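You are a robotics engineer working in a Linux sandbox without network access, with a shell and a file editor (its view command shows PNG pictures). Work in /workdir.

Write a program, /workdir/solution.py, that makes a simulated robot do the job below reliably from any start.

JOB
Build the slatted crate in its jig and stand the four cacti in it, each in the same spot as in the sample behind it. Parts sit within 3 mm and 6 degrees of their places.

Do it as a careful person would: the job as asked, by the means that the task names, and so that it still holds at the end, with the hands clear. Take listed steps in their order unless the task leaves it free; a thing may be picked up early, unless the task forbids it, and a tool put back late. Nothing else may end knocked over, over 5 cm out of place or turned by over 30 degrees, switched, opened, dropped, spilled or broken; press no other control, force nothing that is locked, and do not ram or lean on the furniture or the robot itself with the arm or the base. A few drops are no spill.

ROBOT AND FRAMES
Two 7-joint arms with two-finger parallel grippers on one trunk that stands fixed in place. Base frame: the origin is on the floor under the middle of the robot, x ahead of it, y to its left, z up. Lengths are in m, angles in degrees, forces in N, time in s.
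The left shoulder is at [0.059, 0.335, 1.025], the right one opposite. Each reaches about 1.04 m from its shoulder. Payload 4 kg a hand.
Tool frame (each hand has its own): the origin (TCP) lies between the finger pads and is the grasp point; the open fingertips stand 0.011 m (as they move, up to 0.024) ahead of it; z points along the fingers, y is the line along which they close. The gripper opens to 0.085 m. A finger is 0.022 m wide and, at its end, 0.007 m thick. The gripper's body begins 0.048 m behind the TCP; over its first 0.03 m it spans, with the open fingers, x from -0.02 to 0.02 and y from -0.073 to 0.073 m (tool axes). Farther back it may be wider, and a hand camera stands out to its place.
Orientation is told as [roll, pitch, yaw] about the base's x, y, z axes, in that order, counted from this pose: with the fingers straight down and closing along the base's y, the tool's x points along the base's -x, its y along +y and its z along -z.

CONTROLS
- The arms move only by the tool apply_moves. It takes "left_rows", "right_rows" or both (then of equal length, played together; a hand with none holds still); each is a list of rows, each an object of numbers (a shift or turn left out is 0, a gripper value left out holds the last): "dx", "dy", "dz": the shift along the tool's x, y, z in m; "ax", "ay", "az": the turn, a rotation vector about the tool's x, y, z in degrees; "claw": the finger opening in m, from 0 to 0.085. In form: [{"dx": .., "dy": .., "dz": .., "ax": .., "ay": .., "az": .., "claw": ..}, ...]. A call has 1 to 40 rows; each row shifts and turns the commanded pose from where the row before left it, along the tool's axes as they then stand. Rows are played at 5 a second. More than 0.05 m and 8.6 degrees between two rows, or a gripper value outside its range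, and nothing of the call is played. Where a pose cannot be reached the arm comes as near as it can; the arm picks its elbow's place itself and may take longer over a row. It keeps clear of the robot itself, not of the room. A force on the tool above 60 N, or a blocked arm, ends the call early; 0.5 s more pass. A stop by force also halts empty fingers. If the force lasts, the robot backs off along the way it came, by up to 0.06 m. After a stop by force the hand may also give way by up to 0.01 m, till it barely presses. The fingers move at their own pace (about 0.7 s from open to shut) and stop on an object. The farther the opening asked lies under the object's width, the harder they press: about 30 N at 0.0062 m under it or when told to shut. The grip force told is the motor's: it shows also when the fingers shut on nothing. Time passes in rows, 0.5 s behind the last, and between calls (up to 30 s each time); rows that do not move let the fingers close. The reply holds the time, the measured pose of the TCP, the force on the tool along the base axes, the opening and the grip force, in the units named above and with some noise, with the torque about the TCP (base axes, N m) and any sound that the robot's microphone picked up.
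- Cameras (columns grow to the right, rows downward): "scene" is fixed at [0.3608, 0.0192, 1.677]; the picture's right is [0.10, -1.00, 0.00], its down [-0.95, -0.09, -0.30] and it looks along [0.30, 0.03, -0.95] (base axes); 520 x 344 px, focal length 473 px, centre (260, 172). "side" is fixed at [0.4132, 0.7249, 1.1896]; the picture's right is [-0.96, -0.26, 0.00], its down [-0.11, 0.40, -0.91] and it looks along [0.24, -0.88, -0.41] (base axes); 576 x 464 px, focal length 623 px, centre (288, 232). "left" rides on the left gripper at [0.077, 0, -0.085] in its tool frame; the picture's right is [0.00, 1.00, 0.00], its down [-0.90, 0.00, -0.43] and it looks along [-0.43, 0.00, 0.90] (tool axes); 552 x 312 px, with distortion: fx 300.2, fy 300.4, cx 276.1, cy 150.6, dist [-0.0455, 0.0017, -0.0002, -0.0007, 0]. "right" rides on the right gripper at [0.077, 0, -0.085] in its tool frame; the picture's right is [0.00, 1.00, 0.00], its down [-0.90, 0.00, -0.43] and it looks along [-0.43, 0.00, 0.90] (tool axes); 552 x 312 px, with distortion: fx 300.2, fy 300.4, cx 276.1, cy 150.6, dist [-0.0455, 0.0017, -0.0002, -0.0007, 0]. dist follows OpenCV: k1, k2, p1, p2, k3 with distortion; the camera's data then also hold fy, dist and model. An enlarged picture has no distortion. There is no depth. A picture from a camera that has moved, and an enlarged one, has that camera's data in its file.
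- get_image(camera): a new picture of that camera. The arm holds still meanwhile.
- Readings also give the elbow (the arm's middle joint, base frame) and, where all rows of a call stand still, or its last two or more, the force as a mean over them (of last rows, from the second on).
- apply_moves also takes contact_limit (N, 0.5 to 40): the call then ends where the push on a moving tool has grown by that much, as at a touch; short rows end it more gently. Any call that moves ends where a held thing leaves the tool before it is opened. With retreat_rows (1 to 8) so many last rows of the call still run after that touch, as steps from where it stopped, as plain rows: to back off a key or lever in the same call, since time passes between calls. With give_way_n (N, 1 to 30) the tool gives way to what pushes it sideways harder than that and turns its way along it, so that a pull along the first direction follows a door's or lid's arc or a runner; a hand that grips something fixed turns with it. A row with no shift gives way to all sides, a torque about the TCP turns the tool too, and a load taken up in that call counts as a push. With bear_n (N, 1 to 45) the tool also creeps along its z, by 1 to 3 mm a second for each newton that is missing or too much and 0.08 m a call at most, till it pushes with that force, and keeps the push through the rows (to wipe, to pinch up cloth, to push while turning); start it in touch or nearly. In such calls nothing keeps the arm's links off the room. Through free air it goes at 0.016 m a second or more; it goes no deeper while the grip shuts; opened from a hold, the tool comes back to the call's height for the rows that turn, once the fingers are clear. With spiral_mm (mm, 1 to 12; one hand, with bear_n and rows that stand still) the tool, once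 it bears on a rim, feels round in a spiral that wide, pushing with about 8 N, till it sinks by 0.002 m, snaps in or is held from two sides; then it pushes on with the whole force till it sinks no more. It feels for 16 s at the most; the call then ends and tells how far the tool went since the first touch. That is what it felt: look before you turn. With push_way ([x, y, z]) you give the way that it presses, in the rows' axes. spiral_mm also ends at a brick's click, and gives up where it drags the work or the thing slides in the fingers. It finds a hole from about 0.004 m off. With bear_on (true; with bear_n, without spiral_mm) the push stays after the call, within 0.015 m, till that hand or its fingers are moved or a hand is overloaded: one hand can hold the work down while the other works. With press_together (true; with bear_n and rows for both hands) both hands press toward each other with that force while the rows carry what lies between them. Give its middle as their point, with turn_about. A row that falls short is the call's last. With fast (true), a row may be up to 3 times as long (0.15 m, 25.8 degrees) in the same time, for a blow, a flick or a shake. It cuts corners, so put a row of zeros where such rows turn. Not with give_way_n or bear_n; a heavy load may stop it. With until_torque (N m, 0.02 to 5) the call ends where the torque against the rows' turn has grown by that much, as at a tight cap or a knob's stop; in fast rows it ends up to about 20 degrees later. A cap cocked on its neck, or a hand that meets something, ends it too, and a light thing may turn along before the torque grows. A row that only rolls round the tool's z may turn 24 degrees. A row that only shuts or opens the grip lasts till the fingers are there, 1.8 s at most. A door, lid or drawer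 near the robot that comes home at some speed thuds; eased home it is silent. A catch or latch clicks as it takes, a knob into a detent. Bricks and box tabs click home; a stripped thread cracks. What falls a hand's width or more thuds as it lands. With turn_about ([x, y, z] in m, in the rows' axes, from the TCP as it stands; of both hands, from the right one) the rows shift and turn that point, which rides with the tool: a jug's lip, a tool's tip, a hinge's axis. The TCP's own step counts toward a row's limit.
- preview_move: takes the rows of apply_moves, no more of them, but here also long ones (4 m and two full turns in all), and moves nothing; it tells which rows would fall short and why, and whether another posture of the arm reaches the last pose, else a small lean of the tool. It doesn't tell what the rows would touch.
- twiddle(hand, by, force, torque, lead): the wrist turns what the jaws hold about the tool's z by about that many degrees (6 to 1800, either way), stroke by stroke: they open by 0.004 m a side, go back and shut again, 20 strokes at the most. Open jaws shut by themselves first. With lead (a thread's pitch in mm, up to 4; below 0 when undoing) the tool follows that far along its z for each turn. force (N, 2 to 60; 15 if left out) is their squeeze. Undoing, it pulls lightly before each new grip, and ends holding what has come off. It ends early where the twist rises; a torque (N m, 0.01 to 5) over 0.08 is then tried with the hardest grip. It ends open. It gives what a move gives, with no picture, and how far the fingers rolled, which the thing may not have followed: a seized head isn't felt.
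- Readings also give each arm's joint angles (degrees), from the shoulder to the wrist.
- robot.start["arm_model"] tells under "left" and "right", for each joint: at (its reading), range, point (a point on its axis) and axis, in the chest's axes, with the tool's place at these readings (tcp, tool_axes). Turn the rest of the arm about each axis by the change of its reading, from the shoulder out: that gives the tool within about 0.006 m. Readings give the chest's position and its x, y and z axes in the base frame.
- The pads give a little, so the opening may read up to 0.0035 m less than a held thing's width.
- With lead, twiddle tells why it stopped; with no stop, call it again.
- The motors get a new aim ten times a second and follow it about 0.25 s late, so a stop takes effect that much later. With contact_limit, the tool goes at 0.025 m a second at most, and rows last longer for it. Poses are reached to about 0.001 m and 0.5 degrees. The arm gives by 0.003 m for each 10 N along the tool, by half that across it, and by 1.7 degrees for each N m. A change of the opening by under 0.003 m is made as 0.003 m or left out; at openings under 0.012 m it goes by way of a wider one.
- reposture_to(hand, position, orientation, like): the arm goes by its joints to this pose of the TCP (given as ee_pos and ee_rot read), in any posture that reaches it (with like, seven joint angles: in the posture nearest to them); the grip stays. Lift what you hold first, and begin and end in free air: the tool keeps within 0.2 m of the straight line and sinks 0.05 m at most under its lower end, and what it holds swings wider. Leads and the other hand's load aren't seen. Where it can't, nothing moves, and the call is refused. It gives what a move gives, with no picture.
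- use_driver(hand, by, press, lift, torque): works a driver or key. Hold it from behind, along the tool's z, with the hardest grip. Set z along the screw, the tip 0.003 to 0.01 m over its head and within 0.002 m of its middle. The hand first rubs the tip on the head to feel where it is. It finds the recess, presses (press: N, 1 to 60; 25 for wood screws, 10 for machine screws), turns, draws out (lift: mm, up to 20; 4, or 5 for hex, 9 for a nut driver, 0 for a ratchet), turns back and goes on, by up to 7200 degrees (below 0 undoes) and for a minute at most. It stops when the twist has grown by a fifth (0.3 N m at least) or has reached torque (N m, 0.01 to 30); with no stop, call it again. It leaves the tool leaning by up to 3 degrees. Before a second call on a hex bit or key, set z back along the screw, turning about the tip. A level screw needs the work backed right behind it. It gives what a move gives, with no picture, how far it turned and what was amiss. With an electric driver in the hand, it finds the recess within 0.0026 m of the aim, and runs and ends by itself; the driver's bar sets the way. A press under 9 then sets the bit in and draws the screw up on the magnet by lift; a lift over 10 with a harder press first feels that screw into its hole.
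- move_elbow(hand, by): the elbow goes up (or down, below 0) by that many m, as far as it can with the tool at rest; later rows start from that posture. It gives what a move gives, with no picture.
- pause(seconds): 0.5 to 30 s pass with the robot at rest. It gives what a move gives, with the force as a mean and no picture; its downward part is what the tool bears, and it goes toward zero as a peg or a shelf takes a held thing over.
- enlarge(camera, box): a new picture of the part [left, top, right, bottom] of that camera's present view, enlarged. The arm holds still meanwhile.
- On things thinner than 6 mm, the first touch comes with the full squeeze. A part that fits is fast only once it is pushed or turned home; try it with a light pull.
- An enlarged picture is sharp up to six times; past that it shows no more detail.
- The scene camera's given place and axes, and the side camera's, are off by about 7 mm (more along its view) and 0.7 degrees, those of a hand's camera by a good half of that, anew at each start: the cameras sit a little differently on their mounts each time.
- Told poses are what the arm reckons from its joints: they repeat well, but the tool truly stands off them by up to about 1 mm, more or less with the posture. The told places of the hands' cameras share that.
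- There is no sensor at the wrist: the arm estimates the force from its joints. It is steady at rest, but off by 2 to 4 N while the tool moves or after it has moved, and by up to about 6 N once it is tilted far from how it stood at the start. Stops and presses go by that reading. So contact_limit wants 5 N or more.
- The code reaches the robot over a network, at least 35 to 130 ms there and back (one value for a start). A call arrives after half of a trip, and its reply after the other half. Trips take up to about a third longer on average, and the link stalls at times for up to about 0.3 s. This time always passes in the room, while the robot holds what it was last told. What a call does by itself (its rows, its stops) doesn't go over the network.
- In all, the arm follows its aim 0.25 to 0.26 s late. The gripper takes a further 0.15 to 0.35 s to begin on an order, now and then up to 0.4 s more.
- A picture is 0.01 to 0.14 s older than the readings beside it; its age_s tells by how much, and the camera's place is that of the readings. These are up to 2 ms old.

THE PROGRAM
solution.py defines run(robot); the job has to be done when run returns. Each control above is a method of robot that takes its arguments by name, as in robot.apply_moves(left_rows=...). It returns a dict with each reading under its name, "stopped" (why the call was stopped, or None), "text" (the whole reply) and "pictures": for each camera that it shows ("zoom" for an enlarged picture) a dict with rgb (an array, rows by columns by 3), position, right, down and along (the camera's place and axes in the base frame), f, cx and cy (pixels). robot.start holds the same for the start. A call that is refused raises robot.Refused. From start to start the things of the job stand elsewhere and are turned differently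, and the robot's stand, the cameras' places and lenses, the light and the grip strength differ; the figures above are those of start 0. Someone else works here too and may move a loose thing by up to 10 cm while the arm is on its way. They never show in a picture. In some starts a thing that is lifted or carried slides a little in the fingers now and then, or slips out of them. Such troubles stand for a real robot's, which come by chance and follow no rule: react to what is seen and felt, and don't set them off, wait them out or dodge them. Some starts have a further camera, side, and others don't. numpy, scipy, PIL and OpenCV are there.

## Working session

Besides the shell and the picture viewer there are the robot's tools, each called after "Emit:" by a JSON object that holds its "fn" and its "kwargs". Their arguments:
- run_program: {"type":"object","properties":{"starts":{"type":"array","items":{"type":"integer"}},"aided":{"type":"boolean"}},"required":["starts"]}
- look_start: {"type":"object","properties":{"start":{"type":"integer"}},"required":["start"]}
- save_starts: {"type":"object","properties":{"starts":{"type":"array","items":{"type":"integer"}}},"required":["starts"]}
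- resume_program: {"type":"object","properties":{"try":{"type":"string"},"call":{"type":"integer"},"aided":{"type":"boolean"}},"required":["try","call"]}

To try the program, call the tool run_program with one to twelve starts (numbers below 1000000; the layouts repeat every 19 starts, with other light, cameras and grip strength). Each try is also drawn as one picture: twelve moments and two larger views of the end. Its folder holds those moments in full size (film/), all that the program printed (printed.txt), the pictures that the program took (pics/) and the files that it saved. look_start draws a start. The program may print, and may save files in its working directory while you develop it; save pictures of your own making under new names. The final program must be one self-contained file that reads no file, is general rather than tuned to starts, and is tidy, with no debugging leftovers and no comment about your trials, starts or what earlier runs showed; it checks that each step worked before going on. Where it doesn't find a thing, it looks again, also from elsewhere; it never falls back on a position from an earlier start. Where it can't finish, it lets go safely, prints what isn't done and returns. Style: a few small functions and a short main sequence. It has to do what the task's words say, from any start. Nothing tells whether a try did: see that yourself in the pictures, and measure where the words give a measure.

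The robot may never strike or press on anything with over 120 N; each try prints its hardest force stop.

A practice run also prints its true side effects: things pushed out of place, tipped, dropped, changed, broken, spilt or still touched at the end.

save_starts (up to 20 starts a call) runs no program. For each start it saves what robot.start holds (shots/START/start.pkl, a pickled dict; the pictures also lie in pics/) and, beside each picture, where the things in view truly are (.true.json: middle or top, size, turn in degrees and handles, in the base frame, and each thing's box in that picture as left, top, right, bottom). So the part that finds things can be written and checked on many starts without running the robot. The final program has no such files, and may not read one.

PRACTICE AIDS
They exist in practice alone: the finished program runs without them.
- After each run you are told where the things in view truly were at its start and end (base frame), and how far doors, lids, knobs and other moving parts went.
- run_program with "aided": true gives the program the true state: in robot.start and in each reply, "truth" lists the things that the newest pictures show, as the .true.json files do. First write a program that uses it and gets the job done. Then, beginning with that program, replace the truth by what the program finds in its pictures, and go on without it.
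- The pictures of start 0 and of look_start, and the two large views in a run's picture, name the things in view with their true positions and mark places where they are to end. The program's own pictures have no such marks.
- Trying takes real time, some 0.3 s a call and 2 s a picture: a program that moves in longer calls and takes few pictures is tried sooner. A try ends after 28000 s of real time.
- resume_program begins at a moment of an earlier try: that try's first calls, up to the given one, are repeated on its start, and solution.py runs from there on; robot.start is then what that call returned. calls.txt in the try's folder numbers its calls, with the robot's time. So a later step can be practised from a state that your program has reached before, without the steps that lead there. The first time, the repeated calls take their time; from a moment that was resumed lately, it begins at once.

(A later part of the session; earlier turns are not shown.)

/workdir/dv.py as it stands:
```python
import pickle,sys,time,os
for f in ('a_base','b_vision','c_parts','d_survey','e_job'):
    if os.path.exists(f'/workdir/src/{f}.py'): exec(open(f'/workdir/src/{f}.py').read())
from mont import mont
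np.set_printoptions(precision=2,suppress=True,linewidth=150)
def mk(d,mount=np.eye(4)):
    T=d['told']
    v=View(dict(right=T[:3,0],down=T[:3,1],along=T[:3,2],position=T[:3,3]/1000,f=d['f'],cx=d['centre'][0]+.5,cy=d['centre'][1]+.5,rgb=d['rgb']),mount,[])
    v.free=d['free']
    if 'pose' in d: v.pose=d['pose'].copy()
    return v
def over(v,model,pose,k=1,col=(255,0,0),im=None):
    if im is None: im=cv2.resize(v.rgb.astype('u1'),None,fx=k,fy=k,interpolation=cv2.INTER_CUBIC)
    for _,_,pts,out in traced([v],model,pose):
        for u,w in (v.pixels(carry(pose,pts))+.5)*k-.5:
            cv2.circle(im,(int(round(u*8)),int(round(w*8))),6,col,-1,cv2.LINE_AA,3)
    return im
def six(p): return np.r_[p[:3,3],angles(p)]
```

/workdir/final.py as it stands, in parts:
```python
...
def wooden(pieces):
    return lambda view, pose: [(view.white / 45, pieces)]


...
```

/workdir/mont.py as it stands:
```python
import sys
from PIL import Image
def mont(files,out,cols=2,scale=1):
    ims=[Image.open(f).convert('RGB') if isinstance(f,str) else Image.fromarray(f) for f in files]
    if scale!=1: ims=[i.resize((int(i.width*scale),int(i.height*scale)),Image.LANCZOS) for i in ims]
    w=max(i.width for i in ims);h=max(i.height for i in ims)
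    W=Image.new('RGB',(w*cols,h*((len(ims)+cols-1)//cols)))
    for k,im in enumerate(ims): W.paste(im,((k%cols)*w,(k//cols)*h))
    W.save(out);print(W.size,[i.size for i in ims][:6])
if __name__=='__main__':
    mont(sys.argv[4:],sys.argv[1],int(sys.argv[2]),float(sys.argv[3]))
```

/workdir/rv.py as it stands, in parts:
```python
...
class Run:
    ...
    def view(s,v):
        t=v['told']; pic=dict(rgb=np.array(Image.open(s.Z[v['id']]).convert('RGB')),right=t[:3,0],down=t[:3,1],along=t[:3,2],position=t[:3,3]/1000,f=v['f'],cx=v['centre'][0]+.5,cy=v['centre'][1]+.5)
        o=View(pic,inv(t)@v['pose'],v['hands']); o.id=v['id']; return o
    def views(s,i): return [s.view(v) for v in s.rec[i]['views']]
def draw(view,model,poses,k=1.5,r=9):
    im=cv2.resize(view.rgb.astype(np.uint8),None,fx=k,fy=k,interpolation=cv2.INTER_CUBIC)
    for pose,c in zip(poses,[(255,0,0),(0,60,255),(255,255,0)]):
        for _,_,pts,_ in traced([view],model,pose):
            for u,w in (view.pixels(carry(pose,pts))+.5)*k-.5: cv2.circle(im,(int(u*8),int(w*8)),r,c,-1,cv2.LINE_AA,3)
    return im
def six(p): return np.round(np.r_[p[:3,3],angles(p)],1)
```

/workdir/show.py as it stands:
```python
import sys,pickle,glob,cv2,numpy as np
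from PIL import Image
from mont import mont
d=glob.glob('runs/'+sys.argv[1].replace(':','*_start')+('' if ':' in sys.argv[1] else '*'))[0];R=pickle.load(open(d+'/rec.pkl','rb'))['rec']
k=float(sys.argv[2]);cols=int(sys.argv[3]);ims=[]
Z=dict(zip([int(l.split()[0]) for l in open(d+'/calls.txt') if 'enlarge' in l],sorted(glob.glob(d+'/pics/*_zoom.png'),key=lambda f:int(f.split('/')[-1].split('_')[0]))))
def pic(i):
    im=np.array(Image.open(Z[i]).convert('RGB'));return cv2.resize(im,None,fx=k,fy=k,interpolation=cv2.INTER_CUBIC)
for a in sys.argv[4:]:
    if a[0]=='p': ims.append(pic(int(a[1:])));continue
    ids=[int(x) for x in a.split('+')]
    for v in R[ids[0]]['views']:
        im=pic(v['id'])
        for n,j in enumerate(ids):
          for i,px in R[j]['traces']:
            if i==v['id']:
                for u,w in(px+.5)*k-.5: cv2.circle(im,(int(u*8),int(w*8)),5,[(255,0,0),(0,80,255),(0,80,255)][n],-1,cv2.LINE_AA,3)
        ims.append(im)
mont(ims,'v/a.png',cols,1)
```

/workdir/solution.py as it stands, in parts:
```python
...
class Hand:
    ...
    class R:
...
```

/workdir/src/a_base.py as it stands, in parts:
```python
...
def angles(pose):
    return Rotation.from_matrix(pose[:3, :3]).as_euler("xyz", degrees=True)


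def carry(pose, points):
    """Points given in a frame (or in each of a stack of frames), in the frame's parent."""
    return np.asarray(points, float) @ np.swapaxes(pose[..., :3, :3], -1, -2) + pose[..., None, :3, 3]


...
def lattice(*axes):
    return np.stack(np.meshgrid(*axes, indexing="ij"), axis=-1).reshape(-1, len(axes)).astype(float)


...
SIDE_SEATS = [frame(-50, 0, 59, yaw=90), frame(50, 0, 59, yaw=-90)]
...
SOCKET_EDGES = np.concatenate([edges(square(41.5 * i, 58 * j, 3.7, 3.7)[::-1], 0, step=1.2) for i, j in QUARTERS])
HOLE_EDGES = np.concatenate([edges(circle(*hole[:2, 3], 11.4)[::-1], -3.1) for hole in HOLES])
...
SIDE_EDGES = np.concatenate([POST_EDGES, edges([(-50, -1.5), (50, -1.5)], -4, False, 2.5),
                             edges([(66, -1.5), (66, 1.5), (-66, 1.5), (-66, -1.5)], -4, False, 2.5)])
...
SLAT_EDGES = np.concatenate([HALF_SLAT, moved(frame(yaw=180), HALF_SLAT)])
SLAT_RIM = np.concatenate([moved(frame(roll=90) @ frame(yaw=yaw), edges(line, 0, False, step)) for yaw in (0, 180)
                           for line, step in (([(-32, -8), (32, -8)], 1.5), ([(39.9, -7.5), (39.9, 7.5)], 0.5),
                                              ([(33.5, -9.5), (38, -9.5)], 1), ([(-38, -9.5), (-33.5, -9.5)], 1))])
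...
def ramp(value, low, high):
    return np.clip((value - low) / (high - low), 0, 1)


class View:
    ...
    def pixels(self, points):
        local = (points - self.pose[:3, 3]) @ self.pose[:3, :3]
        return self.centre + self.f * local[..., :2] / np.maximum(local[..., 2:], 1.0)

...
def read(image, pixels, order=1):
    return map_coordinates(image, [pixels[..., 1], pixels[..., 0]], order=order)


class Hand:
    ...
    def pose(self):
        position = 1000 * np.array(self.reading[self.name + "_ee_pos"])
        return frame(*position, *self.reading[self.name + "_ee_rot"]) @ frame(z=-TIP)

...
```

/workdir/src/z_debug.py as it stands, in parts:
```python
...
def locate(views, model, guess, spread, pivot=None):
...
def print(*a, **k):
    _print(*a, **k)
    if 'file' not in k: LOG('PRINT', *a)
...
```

View /workdir/v/a.png

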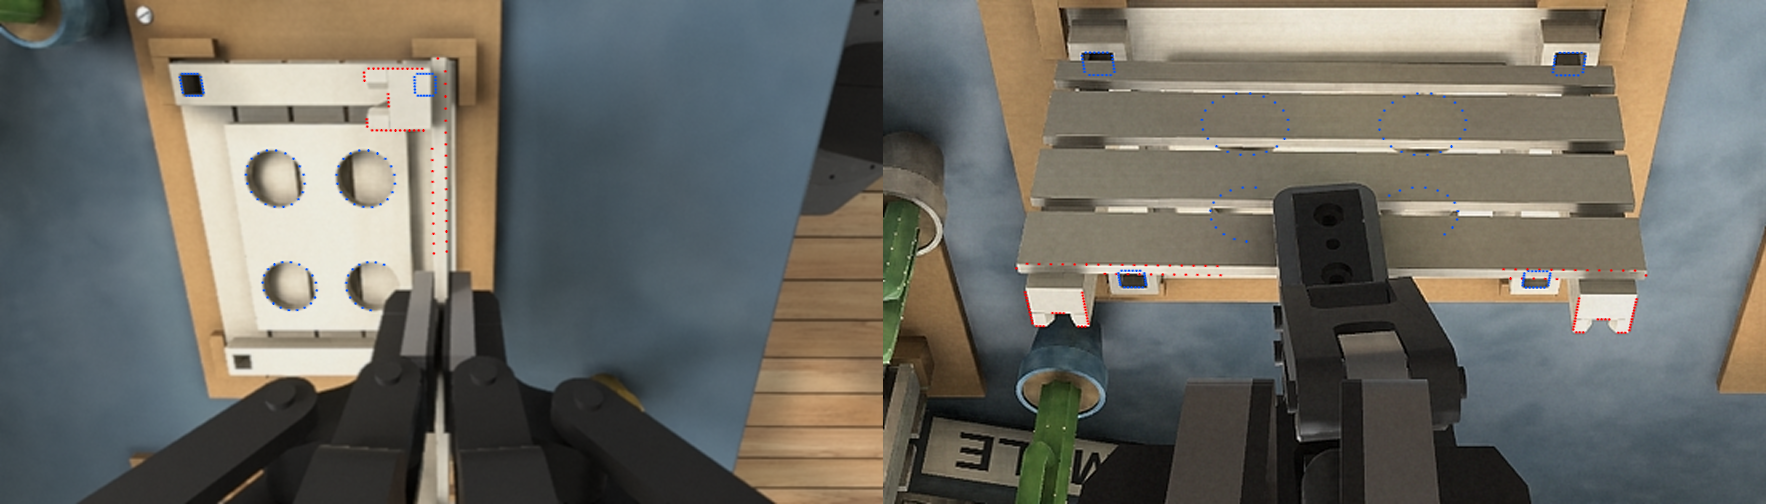

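```bash
cd /workdir && cat > t21.py <<'EOF'
from rv import *
for name in ('015:16','015:3','015:7'):
    r=Run(name); lines=open(r.d+'/log.txt').read().split('\n')
    print(name)
    rel=[i for i,l in enumerate(lines) if ' w 12.' in l and 'g 0.' in l and 'apply' in l and ' 8 [' not in l and i+2<len(lines) and 'sight' in lines[i+1]+lines[i+2]]
    for n,i in enumerate(rel[:3]):
        ids=[int(l.split()[1][1:]) for l in lines[i+1:i+4] if 'sight' in l][:2]
        for j in ids:
            v=r.views(j)[0]; crate=r.rec[j]['guess']
            marks=np.concatenate([HOLE_EDGES]+([SOCKET_EDGES[SOCKET_EDGES[:,0,0]>0]] if n==0 else []))
            fl,s=locate([v],wooden(marks),crate,(3.5,3.5,.3,.05,.05,.8))
            out=[]
            for seat in SIDE_SEATS[:1+(n>0)]:
                p,s2=locate([v],wooden(SIDE_EDGES),fl@seat,(2,3,.1,.05,.05,.8))
                out.append((six(inv(fl)@p)[[0,1,5]],round(s2,2)))
            print(' ',n,j,six(inv(crate)@fl)[[0,1,5]],'%.2f'%s,*out)
EOF
python3 t21.py | sed 's/array//g; s/np.float64//g'
```

```text
015:16
  0 5 [ 1.  -1.2 -0.3] 0.96 (([-50.2,   0.2,  89.9]), (0.8))
  0 6 [ 1.1  0.1 -0.1] 0.60 (([-51.1,   0.1,  89.9]), (0.81))
  1 23 [-0.2  0.3  0. ] 0.93 (([-50.3,   0.3,  90.1]), (0.68)) (([ 51. ,  -0.2, -90.1]), (0.96))
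  1 24 [-0.1  1.4  0.1] 0.75 (([-50.7,  -0. ,  90. ]), (0.9)) (([ 50.4,  -0.3, -90.1]), (0.95))
  2 30 [0.6 0.6 0.1] 0.92 (([-49.7,  -0.3,  89.8]), (0.78)) (([ 50.8,   0. , -90.1]), (0.94))
  2 31 [ 0.5 -1.9 -0.1] 0.82 (([-50.3,   0.2,  89.8]), (0.84)) (([ 50.4,   0.3, -90.1]), (0.96))
015:3
  0 8 [ 1.8 -1.2 -0.9] 0.97 (([-50.8,  -0.6,  90.1]), (0.8))
  0 9 [-0.5  0.2 -0.3] 0.62 (([-51.2,   0.1,  89.9]), (0.79))
  1 35 [ 1.4  0.8 -0. ] 0.97 (([-49.6,  -0.7,  90.4]), (0.7)) (([ 50.2,  -0.7, -89.8]), (0.87))
  1 36 [-1.6  0.4  0.2] 0.59 (([-50.7,  -0.1,  90.1]), (0.93)) (([ 51.4,  -0.1, -90.2]), (0.94))
  2 42 [-0.1 -1.1  0.3] 0.95 (([-50.3,  -0. ,  90.2]), (0.69)) (([ 51. ,  -0.1, -89.8]), (0.72))
  2 43 [ 0.8 -0.4  0. ] 0.18 (([-48.4,   0. ,  89.7]), (0.62)) (([ 51.5,   0.2, -89.9]), (0.33))
015:7
  0 11 [ 0.2  0.3 -0.5] 0.97 (([-50.4,  -0.1,  89.8]), (0.87))
  0 12 [ 0.3 -0.   0. ] 0.63 (([-51. ,   0.2,  89.8]), (0.85))
  1 17 [-0.8  0.9 -0.1] 0.98 (([-50.4,  -0.1,  90. ]), (0.53)) (([ 50.8,  -0.5, -90.1]), (0.83))
  1 18 [-0.8  0.2  0.1] 0.65 (([-50.7,  -0.1,  90. ]), (0.89)) (([ 51.3,  -0.3, -90.7]), (0.97))
  2 24 [-0.3  0.5  0.3] 0.98 (([-50.6,  -0.3,  90.3]), (0.73)) (([ 50.1,  -0.7, -89.9]), (0.57))
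  2 25 [0.2 0.3 0.6] 0.96 (([-50.5,  -0.2,  90. ]), (0.97)) (([ 50.7,  -0.9, -90. ]), (0.98))
```

```bash
cd /workdir && f(){ grep "measure\|STOP\|stopped\|PRINT\|MOVED\| 7 \[" $1 | sed 's/stopped in row \([0-9]*\).*the force on the tool changed.*/STOP\1/; s/F \[.*g [0-9.]*//; s/measure \[[0-9, ]*\]//; s/apply//' | cut -c7-170; }; f runs/015_start16/log.txt; echo; f runs/015_start3/log.txt | grep -v "#" | head -40
```

```text
  L4  side d [ 0.3  0.3 -1.4  0.1  0.2 -0.2] 0.84 [628.3  59.7 823.4  -0.5  -0.2  89.1] true [634.  60. 791.] top 824 yaw 90.0 tilt 0
  #128  r 7 [627.6  59.4 814. ]    
  #129  r 7 [628.2  59.7 810.3]    
  L10  side d [ 0.4  0.1  0.8  0.  -0.2 -0.4] 0.97 [728.8  59.1 825.4   0.2  -0.1 -90.8] true [722.  60. 791.] top 825 yaw -90.0 tilt 0
  #156  r 7 [728.2  52.4 815.7]  STOP5
  L13  side d [-0.2  0.   0.   0.  -0.2 -0.1] 0.98 [728.6  58.6 825.7  -0.2  -0.1 -90.6] true [721.  59. 791.] top 825 yaw -90.0 tilt 1
  #162  r 7 [729.   53.  815.7]    
  #164  r 7 [729.1  52.9 815.8]  STOP6
  L16  side d [ 0.   0.2 -0.2 -0.   0.  -0.1] 0.97 [729.3  59.1 824.8   0.1   0.1 -90.7] true [722.  60. 791.] top 825 yaw -90.0 tilt 0
  #170  r 7 [728.9  52.9 815.2]    
  #172  r 7 [729.3  53.2 815.4]  STOP6
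  L19  side d [-0.   0.3  0.5 -0.  -0.1 -0. ] 0.98 [729.2  59.3 825.3  -0.   -0.6 -90.7] true [722.  60. 791.] top 825 yaw -90.0 tilt 1
  #178  r 7 [728.6  52.3 815.7]  STOP5
  L22  side d [ 0.3 -0.2  0.   0.   0.1  0.1] 0.97 [729.   60.1 825.3  -0.1  -0.1 -90.2] true [722.  61. 791.] top 825 yaw -90.0 tilt 1
  #184  r 7 [728.6  53.4 809.3]    
  #185  r 7 [729.   53.2 807. ]    
  L29  end slat d [-0.6 -0.4  1.3 -0.2 -0.4 -0.3] 0.82 [564.5   1.8 864.4   0.2   0.5  -0.3] true [563.   2. 863.] top 873 yaw -90.0 tilt 0
  #222  l 7 [678.1   2.6 782.3]    
  #223  l 7 [678.    2.6 780.4]  STOP6
  L36  end slat d [-1.7 -0.2 -0.1 -0.3  1.4 -0. ] 0.52 [565.1 117.6 862.9   0.4  -1.5  -0.3] true [562. 117. 863.] top 872 yaw -90.0 tilt 0
  #257  l 7 [677.6 118.7 839. ]  STOP4
  L39  end slat d [-0.4  0.2  1.  -0.1 -2.8 -0.1] 0.52 [563.7 118.9 863.8   0.2   2.9  -0.4] true [561. 119. 863.] top 873 yaw -90.0 tilt 2
  L42  end slat d [ 1.1  0.2 -0.6 -0.2  0.3 -0.2] 0.57 [563.  118.7 860.9   0.2  -0.1  -0.6] true [561. 118. 860.] top 871 yaw -90.0 tilt 1
  #278  l 7 [678.5 119.6 783.6]    
  #279  l 7 [679.1 119.4 781. ]  STOP8
  L49  end slat d [ 1.   0.3  0.3 -0.4 -0.4 -0.2] 0.85 [562.5   1.7 862.3   0.5   0.5  -0.4] true [561.   1. 862.] top 871 yaw -90.0 tilt 0
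  #313  l 7 [680.    3.6 801.3]    
  #314  l 7 [681.    2.7 800.3]  STOP7
  L56  end slat d [-2.1  0.1  0.4 -0.1 -1.1 -0.2] 0.57 [564.5 117.5 862.5  -0.1   1.   -0.5] true [562. 117. 862.] top 872 yaw -90.0 tilt 0
  #348  l 7 [677.9 118.7 800.5]    
  #349  l 7 [678.  118.4 799.4]  STOP7
  L63  end slat d [-1.4  0.2 -2.3 -0.4  0.7 -0.4] 0.85 [564.3   3.  859.9   0.7  -0.5  -1. ] true [562.   3. 859.] top 869 yaw -90.0 tilt 1
  L66  end slat d [-0.4 -0.6 -0.4 -0.3  0.1  0. ] 0.86 [565.2   3.1 862.1   0.2   0.1  -0.4] true [563.   2. 862.] top 871 yaw -90.0 tilt 0
  #392  l 7 [676.9   2.8 823.1]    
  #393  l 7 [678.2   1.6 821.5]  STOP7
  L73  end slat d [-2.2  0.2 -2.3 -0.2 -0.1 -0.2] 0.54 [565.7 118.3 858.9   0.   -0.1  -0.5] true [563. 118. 860.] top 870 yaw -91.0 tilt 1
  L76  end slat d [ 0.2 -0.1 -2.5 -0.2  0.5  0. ] 0.54 [563.7 117.6 859.2  -0.1  -0.4  -0.1] true [561. 117. 861.] top 871 yaw -90.0 tilt 1
  L79  end slat d [-0.2  0.1  0.4 -0.  -0.  -0. ] 0.53 [564.5 117.6 861.9   0.4  -0.1  -0.1] true [562. 117. 863.] top 873 yaw -90.0 tilt 1
  #445  l 7 [677.8 117.5 829.1]    
  #447  l 7 [678.5 117.5 828.4]  STOP7
PRINT barrel cactus: it is not where it was seen
  L87  barrel cactus d [-0.   0.2  0.3  0.  -1.6 -0.2] 0.14 [662.   82.5 815.4  -0.2  -1.5  -0.6] true [656.  82. 845.] top 875 yaw 158.0 tilt 1
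PRINT barrel cactus: it cannot be seen in the hand
PRINT Not done: the barrel cactus is not in its place

  L4  side d [-0.2  0.8 -0.1 -0.1  0.8 -0.4] 0.85 [629.6  61.4 824.9  -0.1  -0.8  89.7] true [634.  62. 791.] top 825 yaw 90.0 tilt 0
  L7  side d [-0.5  0.3  1.1  0.   0.2 -0.1] 0.87 [630.   60.8 825.6  -0.1  -0.4  89.2] true [635.  60. 792.] top 826 yaw 89.0 tilt 0
  L13  side d [-0.6  0.7  0.5 -0.  -0.7 -0.6] 0.98 [728.2  61.7 825.9  -0.2  -0.6 -90.7] true [720.  61. 792.] top 826 yaw -90.0 tilt 1
  L16  side d [ 0.9 -0.1 -0.3  0.   0.6  0.1] 0.97 [729.1  59.8 824.5   0.1   0.3 -90.6] true [721.  60. 790.] top 825 yaw -90.0 tilt 1
  L19  side d [-0.4 -0.2 -0.2 -0.  -0.1  0. ] 0.98 [729.6  61.6 823.9   0.2  -0.2 -90.3] true [722.  61. 790.] top 824 yaw -90.0 tilt 0
  L22  side d [ 0.5  0.   0.5  0.  -0.3 -0. ] 0.98 [730.   60.8 824.8  -0.2  -0.5 -90.4] true [722.  60. 791.] top 825 yaw -90.0 tilt 1
  L25  side d [-0.3  0.2 -0.5  0.  -0.2 -0.1] 0.97 [729.2  61.9 824.2  -0.2  -0.2 -90.4] true [721.  62. 790.] top 824 yaw -90.0 tilt 1
  L28  side d [ 0.3 -0.3  0.8  0.1 -0.3  0.1] 0.96 [729.9  61.2 825.5   0.3  -0.3 -90.3] true [722.  61. 791.] top 825 yaw -90.0 tilt 1
  L31  side d [-0.9  0.1 -0.1 -0.   0.1 -0.1] 0.98 [729.6  62.5 824.4   0.2   0.2 -90.4] true [722.  62. 790.] top 825 yaw -90.0 tilt 1
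  L34  side d [ 0.8 -0.  -0.3 -0.  -0.5 -0. ] 0.97 [729.2  60.5 823.9  -0.1  -0.8 -90.5] true [721.  60. 790.] top 824 yaw -90.0 tilt 1
  L41  end slat d [-1.2  0.7  0.6 -0.3  0.4  0.1] 0.86 [564.3   2.4 862.8   0.5  -0.6  -0.2] true [563.   3. 862.] top 871 yaw -90.0 tilt 0
  L48  end slat d [-1.6  0.3 -2.  -0.3 -0.4 -0.3] 0.55 [564.8 119.4 861.4   0.4   0.1  -0.7] true [563. 119. 862.] top 872 yaw -90.0 tilt 0
  L51  end slat d [ 0.  -0.   1.2 -0.4 -1.6  0. ] 0.59 [563.3 116.6 862.    0.3   1.9   0.3] true [562. 116. 862.] top 872 yaw -89.0 tilt 0
  L54  end slat d [ -1.7   0.3   2.   -0.3 -19.1  -0.1] 0.61 [561.3 117.3 864.6   0.2  19.4   0.5] true [560. 117. 866.] top 890 yaw -89.0 tilt 23
  L57  end slat d [-0.4 -0.3  0.9 -0.2 -4.6  0.3] 0.66 [563.6 118.8 863.7   0.2   4.8   0.9] true [562. 118. 864.] top 876 yaw -89.0 tilt 4
  L60  end slat d [ 0.3  0.1 -1.7 -0.   2.2  0.1] 0.47 [564.5 117.7 860.5   0.   -2.3   0.7] true [563. 117. 862.] top 872 yaw -90.0 tilt 2
  L63  end slat d [-0.7  0.2  1.1  0.1 -2.5  0.2] 0.62 [563.2 119.1 864.4  -0.    2.5   0.6] true [562. 119. 865.] top 875 yaw -90.0 tilt 1
  L66  end slat d [ 0.7 -0.1 -0.7 -0.2  3.1  0.2] 0.48 [562.2 117.7 860.8   0.3  -3.2   0.5] true [561. 117. 862.] top 872 yaw -90.0 tilt 2
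  L69  end slat d [-0.6 -0.   0.7  0.  -3.   0.2] 0.67 [563.2 118.5 862.6   0.2   3.1   0.4] true [562. 118. 863.] top 874 yaw -90.0 tilt 2
  L72  end slat d [ 0.5  0.3 -1.2  0.1  3.5  0. ] 0.44 [563.3 117.1 861.8  -0.2  -3.8   0.4] true [562. 117. 863.] top 874 yaw -90.0 tilt 2
  L75  end slat d [-0.6  0.3  0.9 -0.2 -1.   0. ] 0.62 [563.4 118.4 862.8   0.1   1.1   0.4] true [562. 118. 864.] top 874 yaw -90.0 tilt 2
  L82  end slat d [-1.   0.9  0.2 -0.2  0.5 -0.5] 0.87 [565.1   2.7 863.3   0.3  -1.   -1. ] true [564.   3. 863.] top 872 yaw -91.0 tilt 1
  L89  end slat d [-1.4  0.1 -1.  -0.5 -0.7 -0.2] 0.62 [566.2 118.5 862.    0.5   0.2  -0.5] true [564. 118. 862.] top 872 yaw -91.0 tilt 1
  L92  end slat d [-0.9  0.   1.4 -0.1 -5.7  0.1] 0.58 [562.4 117.5 864.3  -0.    5.8   0.5] true [560. 117. 864.] top 877 yaw -90.0 tilt 4
  L95  end slat d [ 1.2  0.2 -4.7 -0.4  4.9 -0.1] 0.57 [563.4 116.7 858.7   0.3  -4.9   0.1] true [562. 117. 862.] top 873 yaw -90.0 tilt 2
  L98  end slat d [-1.   0.1  0.6 -0.2 -4.   0.1] 0.55 [563.5 117.5 864.1   0.3   4.1   0.5] true [562. 117. 867.] top 879 yaw -90.0 tilt 4
  L101  end slat d [-0.2  0.1  6.  -0.4 -1.  -0.1] 0.55 [562.8 119.4 867.4   0.6   1.1   0.4] true [561. 119. 865.] top 875 yaw -90.0 tilt 1
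  L104  end slat d [-0.4  0.  -1.5 -0.2  0.3  0.2] 0.62 [564.3 119.3 860.8   0.   -0.2   0.1] true [563. 119. 860.] top 870 yaw -90.0 tilt 2
  L111  end slat d [ -1.3   0.1   4.2   0.3 -12.   -0.1] 0.65 [561.9   2.6 867.1  -0.5  12.   -0.1] true [562.   3. 862.] top 872 yaw -90.0 tilt 0
  L114  end slat d [-3.7 -0.2 -5.3 -0.3 12.   0.1] 0.72 [567.9   2.3 856.8   0.1 -12.1   0.5] true [564.   2. 857.] top 875 yaw -90.0 tilt 12
  L117  end slat d [ 3.   0.2  1.3 -0.1 -1.7 -0.1] 0.64 [559.3   2.  863.7  -0.1   1.8   0. ] true [559.   2. 863.] top 873 yaw -90.0 tilt 0
  L120  end slat d [ -1.1   0.1   4.4   0.1 -12.7   0.1] 0.62 [563.2   2.5 867.1  -0.4  12.9   0.6] true [564.   3. 862.] top 873 yaw -90.0 tilt 2
  L123  end slat d [-4.4  0.  -4.3 -0.1 14.5 -0. ] 0.70 [569.    1.8 858.1   0.  -14.4   0.1] true [565.   2. 858.] top 877 yaw -90.0 tilt 14
  L126  end slat d [ 2.7 -0.1  0.1 -0.1  0.1  0. ] 0.67 [560.1   3.4 863.8   0.2   0.2   0.3] true [559.   3. 864.] top 874 yaw -90.0 tilt 0
  L129  end slat d [-1.5 -0.2  1.  -0.5 -0.4 -0.1] 0.68 [564.5   2.7 864.3   0.5   0.4   0.1] true [562.   3. 864.] top 874 yaw -90.0 tilt 0
  L136  end slat d [-0.   0.6 -1.4 -0.2 -0.3 -0.3] 0.68 [563.3 118.5 862.1  -0.    0.   -0.7] true [563. 119. 862.] top 872 yaw -90.0 tilt 1
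PRINT barrel cactus: it is not where it was seen
PRINT barrel cactus: it is not where it was seen
PRINT barrel cactus: it is not where it was seen
PRINT barrel cactus: it is not where it was seen
```

```bash
cd /workdir && cat > t22.py <<'EOF'
from rv import *
import sys
from multiprocessing import Pool
def slat_face(view, pose):
    eye = carry(inv(pose), [view.pose[:3, 3]])[0]
    if abs(eye[1]) < 20:
        return [(view.white / 45, SLAT_EDGES)]
    face, found = int(np.sign(eye[1])), []
    shades = np.log(cv2.GaussianBlur(view.rgb, (0, 0), 0.8) + 6)
    pieces = SLAT_RIM[:, ::-face] + [0, 1.4 * face, 0]
    for half in (-1, 1):
        u, v = view.pixels(carry(pose, lattice(half * np.arange(16, 34, 2), [1.5 * face], np.arange(-7, 3)))).T
        own = np.median(shades[np.clip(v, 0, shades.shape[0] - 1).astype(int), np.clip(u, 0, shades.shape[1] - 1).astype(int)], axis=0)
        found.append((-1.5 * ramp(norm(shades - own, axis=2), LO, HI), pieces[half * pieces[:, 0, 0] > 0]))
    return found
LO,HI=float(sys.argv[1]),float(sys.argv[2])
def job(a):
    name,i=a;r=Run(name);R=r.rec[i];vs=r.views(i)
    t=min([x for x in R['truth'] if 'end slat' in x['name']],key=lambda x:norm(1000*np.array(x['centre'])-R['guess'][:3,3]))
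    if t['centre'][2]<0.80: return None
    p,s=locate(vs,slat_face,R['guess'],R['spread'],R['pivot'])
    h=(t['foot_top_z'][1]-t['foot_top_z'][0])*1000
    e=p[:3,3]-1000*np.array(t['centre']); e0=R['pose'][:3,3]-1000*np.array(t['centre'])
    im=draw(vs[1],slat_face,[p],1,6)
    return name,i,e,abs(angles(p)[1]),t['tilt'],s,e0,abs(angles(R['pose'])[1]),im
L=[(n,i) for n in ('012:16','015:16','015:3','015:7') for i,R in enumerate(Run(n).rec) if R['name']=='end slat' and len(R['views'])==2]
res=[x for x in Pool(8).map(job,L) if x]
bad=[]
for n,i,e,pt,tt,s,e0,p0,im in res:
    b=abs(pt-tt)>1.6 or abs(e[2])>2.5 or not -1.5<e[0]<3.5
    if len(sys.argv)>3 or b: print(n,i,np.round(e,1),'%.1f'%pt,tt,'%.2f'%s,'BAD' if b else '', ' old',np.round(e0,1),'%.1f'%p0)
    if b: bad.append(im)
print(len(res),len(bad),np.mean([x[5] for x in res]))
if bad: mont(bad[:9],'v/a.png',3,1)
EOF
nproc; python3 t22.py 0.08 0.45 all
```

```text
2
012:16 31 [1.8 0.7 0.4] 0.5 0 0.71   old [0.9 0.6 0.7] 3.4
012:16 34 [ 1.3  0.  -0.1] 2.5 3 0.63   old [ 1.6  0.  -1.2] 2.8
012:16 37 [ 2.3  0.9 -2.1] 0.1 0 0.63   old [ 1.5  0.8 -1.7] 0.1
012:16 43 [1.4 0.1 0.5] 0.8 0 0.64   old [-7.3 -0.2  0.9] 2.3
012:16 46 [0.7 0.8 0.6] 4.1 2 0.65 BAD  old [-6.8  0.6 -0.4] 0.4
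012:16 49 [ 1.   0.7 -0.1] 4.8 6 0.81   old [ 0.7  0.4 -1. ] 5.4
012:16 52 [ 1.5  0.2 -0.2] 4.1 5 0.84   old [ 0.9  0.1 -0.1] 1.5
012:16 55 [1.3 0.1 0.5] 2.7 3 0.73   old [0.4 0.1 0.6] 0.2
012:16 61 [1.  0.5 0.3] 0.9 1 0.56   old [0.7 0.6 0.4] 2.7
012:16 64 [1.2 0.7 0.3] 2.2 3 0.56   old [0.8 0.6 0.6] 0.1
012:16 70 [ 1.5  0.3 -0.7] 0.3 1 0.69   old [-9.4  0.2 -1.9] 1.3
015:16 29 [ 2.  -0.3  1.5] 0.4 0 0.85   old [ 1.5 -0.2  1.4] 0.5
015:16 36 [2.5 0.6 0.4] 0.2 0 0.76   old [ 3.1  0.6 -0.1] 1.5
015:16 39 [1.9 0.  0. ] 1.4 2 0.72   old [ 2.7 -0.1  0.8] 2.9
015:16 42 [2.3 0.8 0.6] 0.5 1 0.69   old [2.  0.7 0.9] 0.1
015:16 49 [ 1.1  1.3 -0.1] 0.7 0 0.86   old [1.5 0.7 0.3] 0.5
015:16 56 [1.6 0.6 0. ] 0.3 0 0.76   old [2.5 0.5 0.5] 1.0
015:16 63 [ 2.8 -0.2  1.2] 0.5 1 0.85   old [ 2.3 -0.   0.9] 0.5
015:16 66 [2.7 0.9 0.4] 0.1 0 0.86   old [2.2 1.1 0.1] 0.1
015:16 73 [ 3.1 -0.  -1.1] 0.8 1 0.84   old [ 2.7  0.3 -1.1] 0.1
015:16 76 [ 2.2  0.5 -2.3] 0.2 1 0.89   old [ 2.7  0.6 -1.8] 0.4
015:16 79 [ 2.   0.6 -1.2] 0.4 1 0.86   old [ 2.5  0.6 -1.1] 0.1
015:3 41 [ 1.4 -0.1  0.3] 0.8 0 0.81   old [ 1.3 -0.6  0.8] 0.6
015:3 48 [ 1.2  0.  -0.5] 0.7 0 0.83   old [ 1.8  0.4 -0.6] 0.1
015:3 51 [ 0.7  0.4 -0.7] 0.2 0 0.81   old [1.3 0.6 0. ] 1.9
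015:3 54 [ 0.5  0.2 -1.4] 21.2 23 0.75 BAD  old [ 1.3  0.3 -1.4] 19.4
015:3 57 [ 1.   0.8 -0.6] 2.9 4 0.90   old [ 1.6  0.8 -0.3] 4.8
015:3 60 [ 0.8  0.5 -0.6] 0.4 2 0.87   old [ 1.5  0.7 -1.5] 2.3
015:3 63 [ 0.7 -0.2 -0.7] 1.2 1 0.87   old [ 1.2  0.1 -0.6] 2.5
015:3 66 [0.7 0.6 0.1] 0.1 2 0.82 BAD  old [ 1.2  0.7 -1.2] 3.2
015:3 69 [ 0.7  0.4 -0.6] 1.6 2 0.85   old [ 1.2  0.5 -0.4] 3.1
015:3 72 [ 1.2 -0.2  0.1] 0.9 2 0.81   old [ 1.3  0.1 -1.2] 3.8
015:3 75 [ 1.   0.3 -0.8] 2.1 2 0.81   old [ 1.4  0.4 -1.2] 1.1
015:3 82 [ 1.7 -0.1  0.2] 0.5 1 0.81   old [ 1.1 -0.3  0.3] 1.0
015:3 89 [1.7 0.3 0.1] 0.2 1 0.76   old [ 2.2  0.5 -0. ] 0.2
015:3 92 [ 1.9  0.5 -0.3] 3.9 4 0.88   old [2.4 0.5 0.3] 5.8
015:3 95 [ 0.3 -0.3 -2.4] 1.4 2 0.79   old [ 1.4 -0.3 -3.3] 4.9
015:3 98 [ 0.8  0.3 -2.9] 3.6 4 0.76 BAD  old [ 1.5  0.5 -2.9] 4.1
015:3 101 [3.6 0.7 1.6] 0.6 1 0.84 BAD  old [1.8 0.4 2.4] 1.1
015:3 104 [0.9 0.4 0.4] 1.5 2 0.80   old [1.3 0.3 0.8] 0.2
015:3 111 [ 5.1  0.1 -0.6] 0.3 0 0.80 BAD  old [-0.1 -0.4  5.1] 12.0
015:3 114 [ 4.   0.8 -0.7] 12.6 12 0.82 BAD  old [ 3.9  0.3 -0.2] 12.1
015:3 117 [ 5.2  0.3 -0.3] 0.1 0 0.82 BAD  old [0.3 0.  0.7] 1.8
015:3 120 [ 5.1  0.  -0.6] 1.4 2 0.82 BAD  old [-0.8 -0.5  5.1] 12.9
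015:3 123 [ 4.1  0.4 -0.5] 14.9 14 0.87 BAD  old [ 4.  -0.2  0.1] 14.4
015:3 126 [ 5.   0.7 -0.5] 0.5 0 0.83 BAD  old [ 1.1  0.4 -0.2] 0.2
015:3 129 [ 4.4 -0.2  0.2] 0.4 0 0.85 BAD  old [ 2.5 -0.3  0.3] 0.4
015:3 136 [-1.1 -0.3 -0.3] 1.0 1 0.78   old [ 0.3 -0.5  0.1] 0.0
015:7 23 [ 1.6  0.4 -0.1] 0.5 0 0.88   old [1.  0.5 0.1] 0.3
015:7 31 [ 2.4  0.6 -2.1] 0.0 0 0.53   old [ 2.9  0.6 -2.7] 1.1
015:7 34 [ 2.1  0.3 -1.8] 0.2 1 0.60   old [ 2.   0.1 -1.3] 1.9
015:7 37 [ 3.   0.9 -1.7] 1.9 0 0.61 BAD  old [ 5.3  0.9 -1.9] 0.1
015:7 40 [ 3.3  0.  -2.3] 0.5 0 0.57   old [ 3.3 -0.  -2.2] 0.1
015:7 47 [ 1.   0.8 -0.3] 0.4 0 0.90   old [-0.2 -0.  -0.9] 0.1
015:7 55 [ 3.1 -0.  -2.7] 0.0 0 0.65 BAD  old [ 3.8 -0.2 -1.9] 0.9
015:7 58 [ 3.   0.3 -1.2] 2.3 1 0.61   old [ 3.4  0.2 -1.4] 0.3
015:7 61 [ 2.3  0.3 -1.9] 8.2 9 0.58   old [ 3.1  0.  -1.3] 10.1
015:7 64 [ 2.8  0.2 -1.7] 1.1 1 0.59   old [ 1.  -0.1 -1.2] 0.0
015:7 70 [ 2.8 -0.3 -0.5] 0.0 0 0.74   old [ 2.3 -0.4 -0.5] 0.9
015:7 78 [ 3.1  0.1 -1. ] 2.2 0 0.60 BAD  old [ 3.7 -0.1 -0.6] 3.3
015:7 81 [ 3.1  0.6 -1.2] 3.6 3 0.58   old [ 3.1  0.5 -0.8] 2.5
015:7 84 [ 2.7  0.1 -1.5] 0.4 0 0.55   old [ 2.9 -0.  -1.2] 0.5
015:7 87 [ 2.6  0.7 -2.1] 3.1 4 0.64   old [ 3.1  0.6 -1.7] 4.5
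015:7 90 [ 3.   0.8 -1.6] 0.5 0 0.62   old [ 3.1  0.6 -1.1] 0.4
64 15 0.749466179850802
(1656, 945) [(552, 315), (552, 315), (552, 315), (552, 315), (552, 315), (552, 315)]
```

View /workdir/v/a.png

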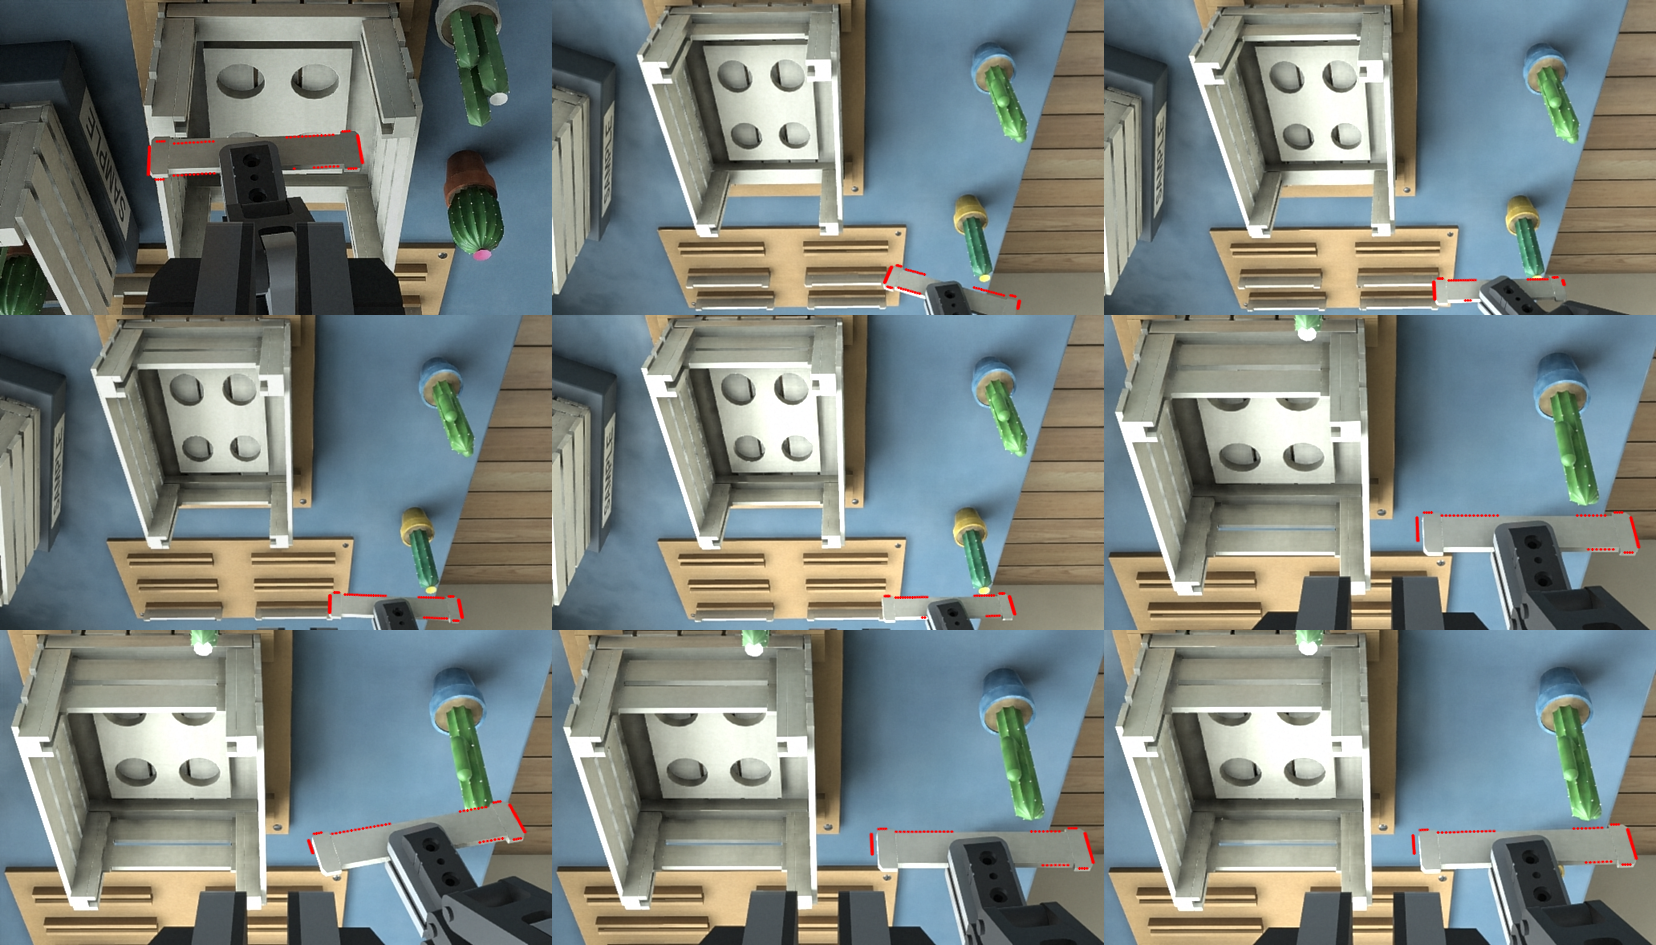

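```bash
cd /workdir && grep "L109\|L110\|L115\|L116\|L127\|L128" runs/015_start3/log.txt; cp v/a.png v/b.png; python3 show.py 015:3 1.2 2 115 116 134 135; cp v/a.png v/c.png; cp v/b.png v/a.png
```

```text
  720   L109 sight [507] marks d [-0.5 -0.6 -0.   0.   0.   0.4] 0.72  
  734   L110 sight [515] marks d [-0.8 -7.4  4.3  0.  -0.   0.1] 0.75  
  748   L115 sight [528] marks d [-0.5 -0.6 -0.   0.   0.   0.5] 0.72  
  752   L116 sight [533] marks d [-0.8 -7.4  4.3  0.  -0.   0.1] 0.75  
  785   L127 sight [564] marks d [-0.8 -0.3  0.2  0.   0.   0.3] 0.70  
  789   L128 sight [569] marks d [-0.6 -6.6  3.7  0.  -0.   0.2] 0.73  
(1324, 756) [(662, 378), (662, 378), (662, 378), (662, 378)]
```

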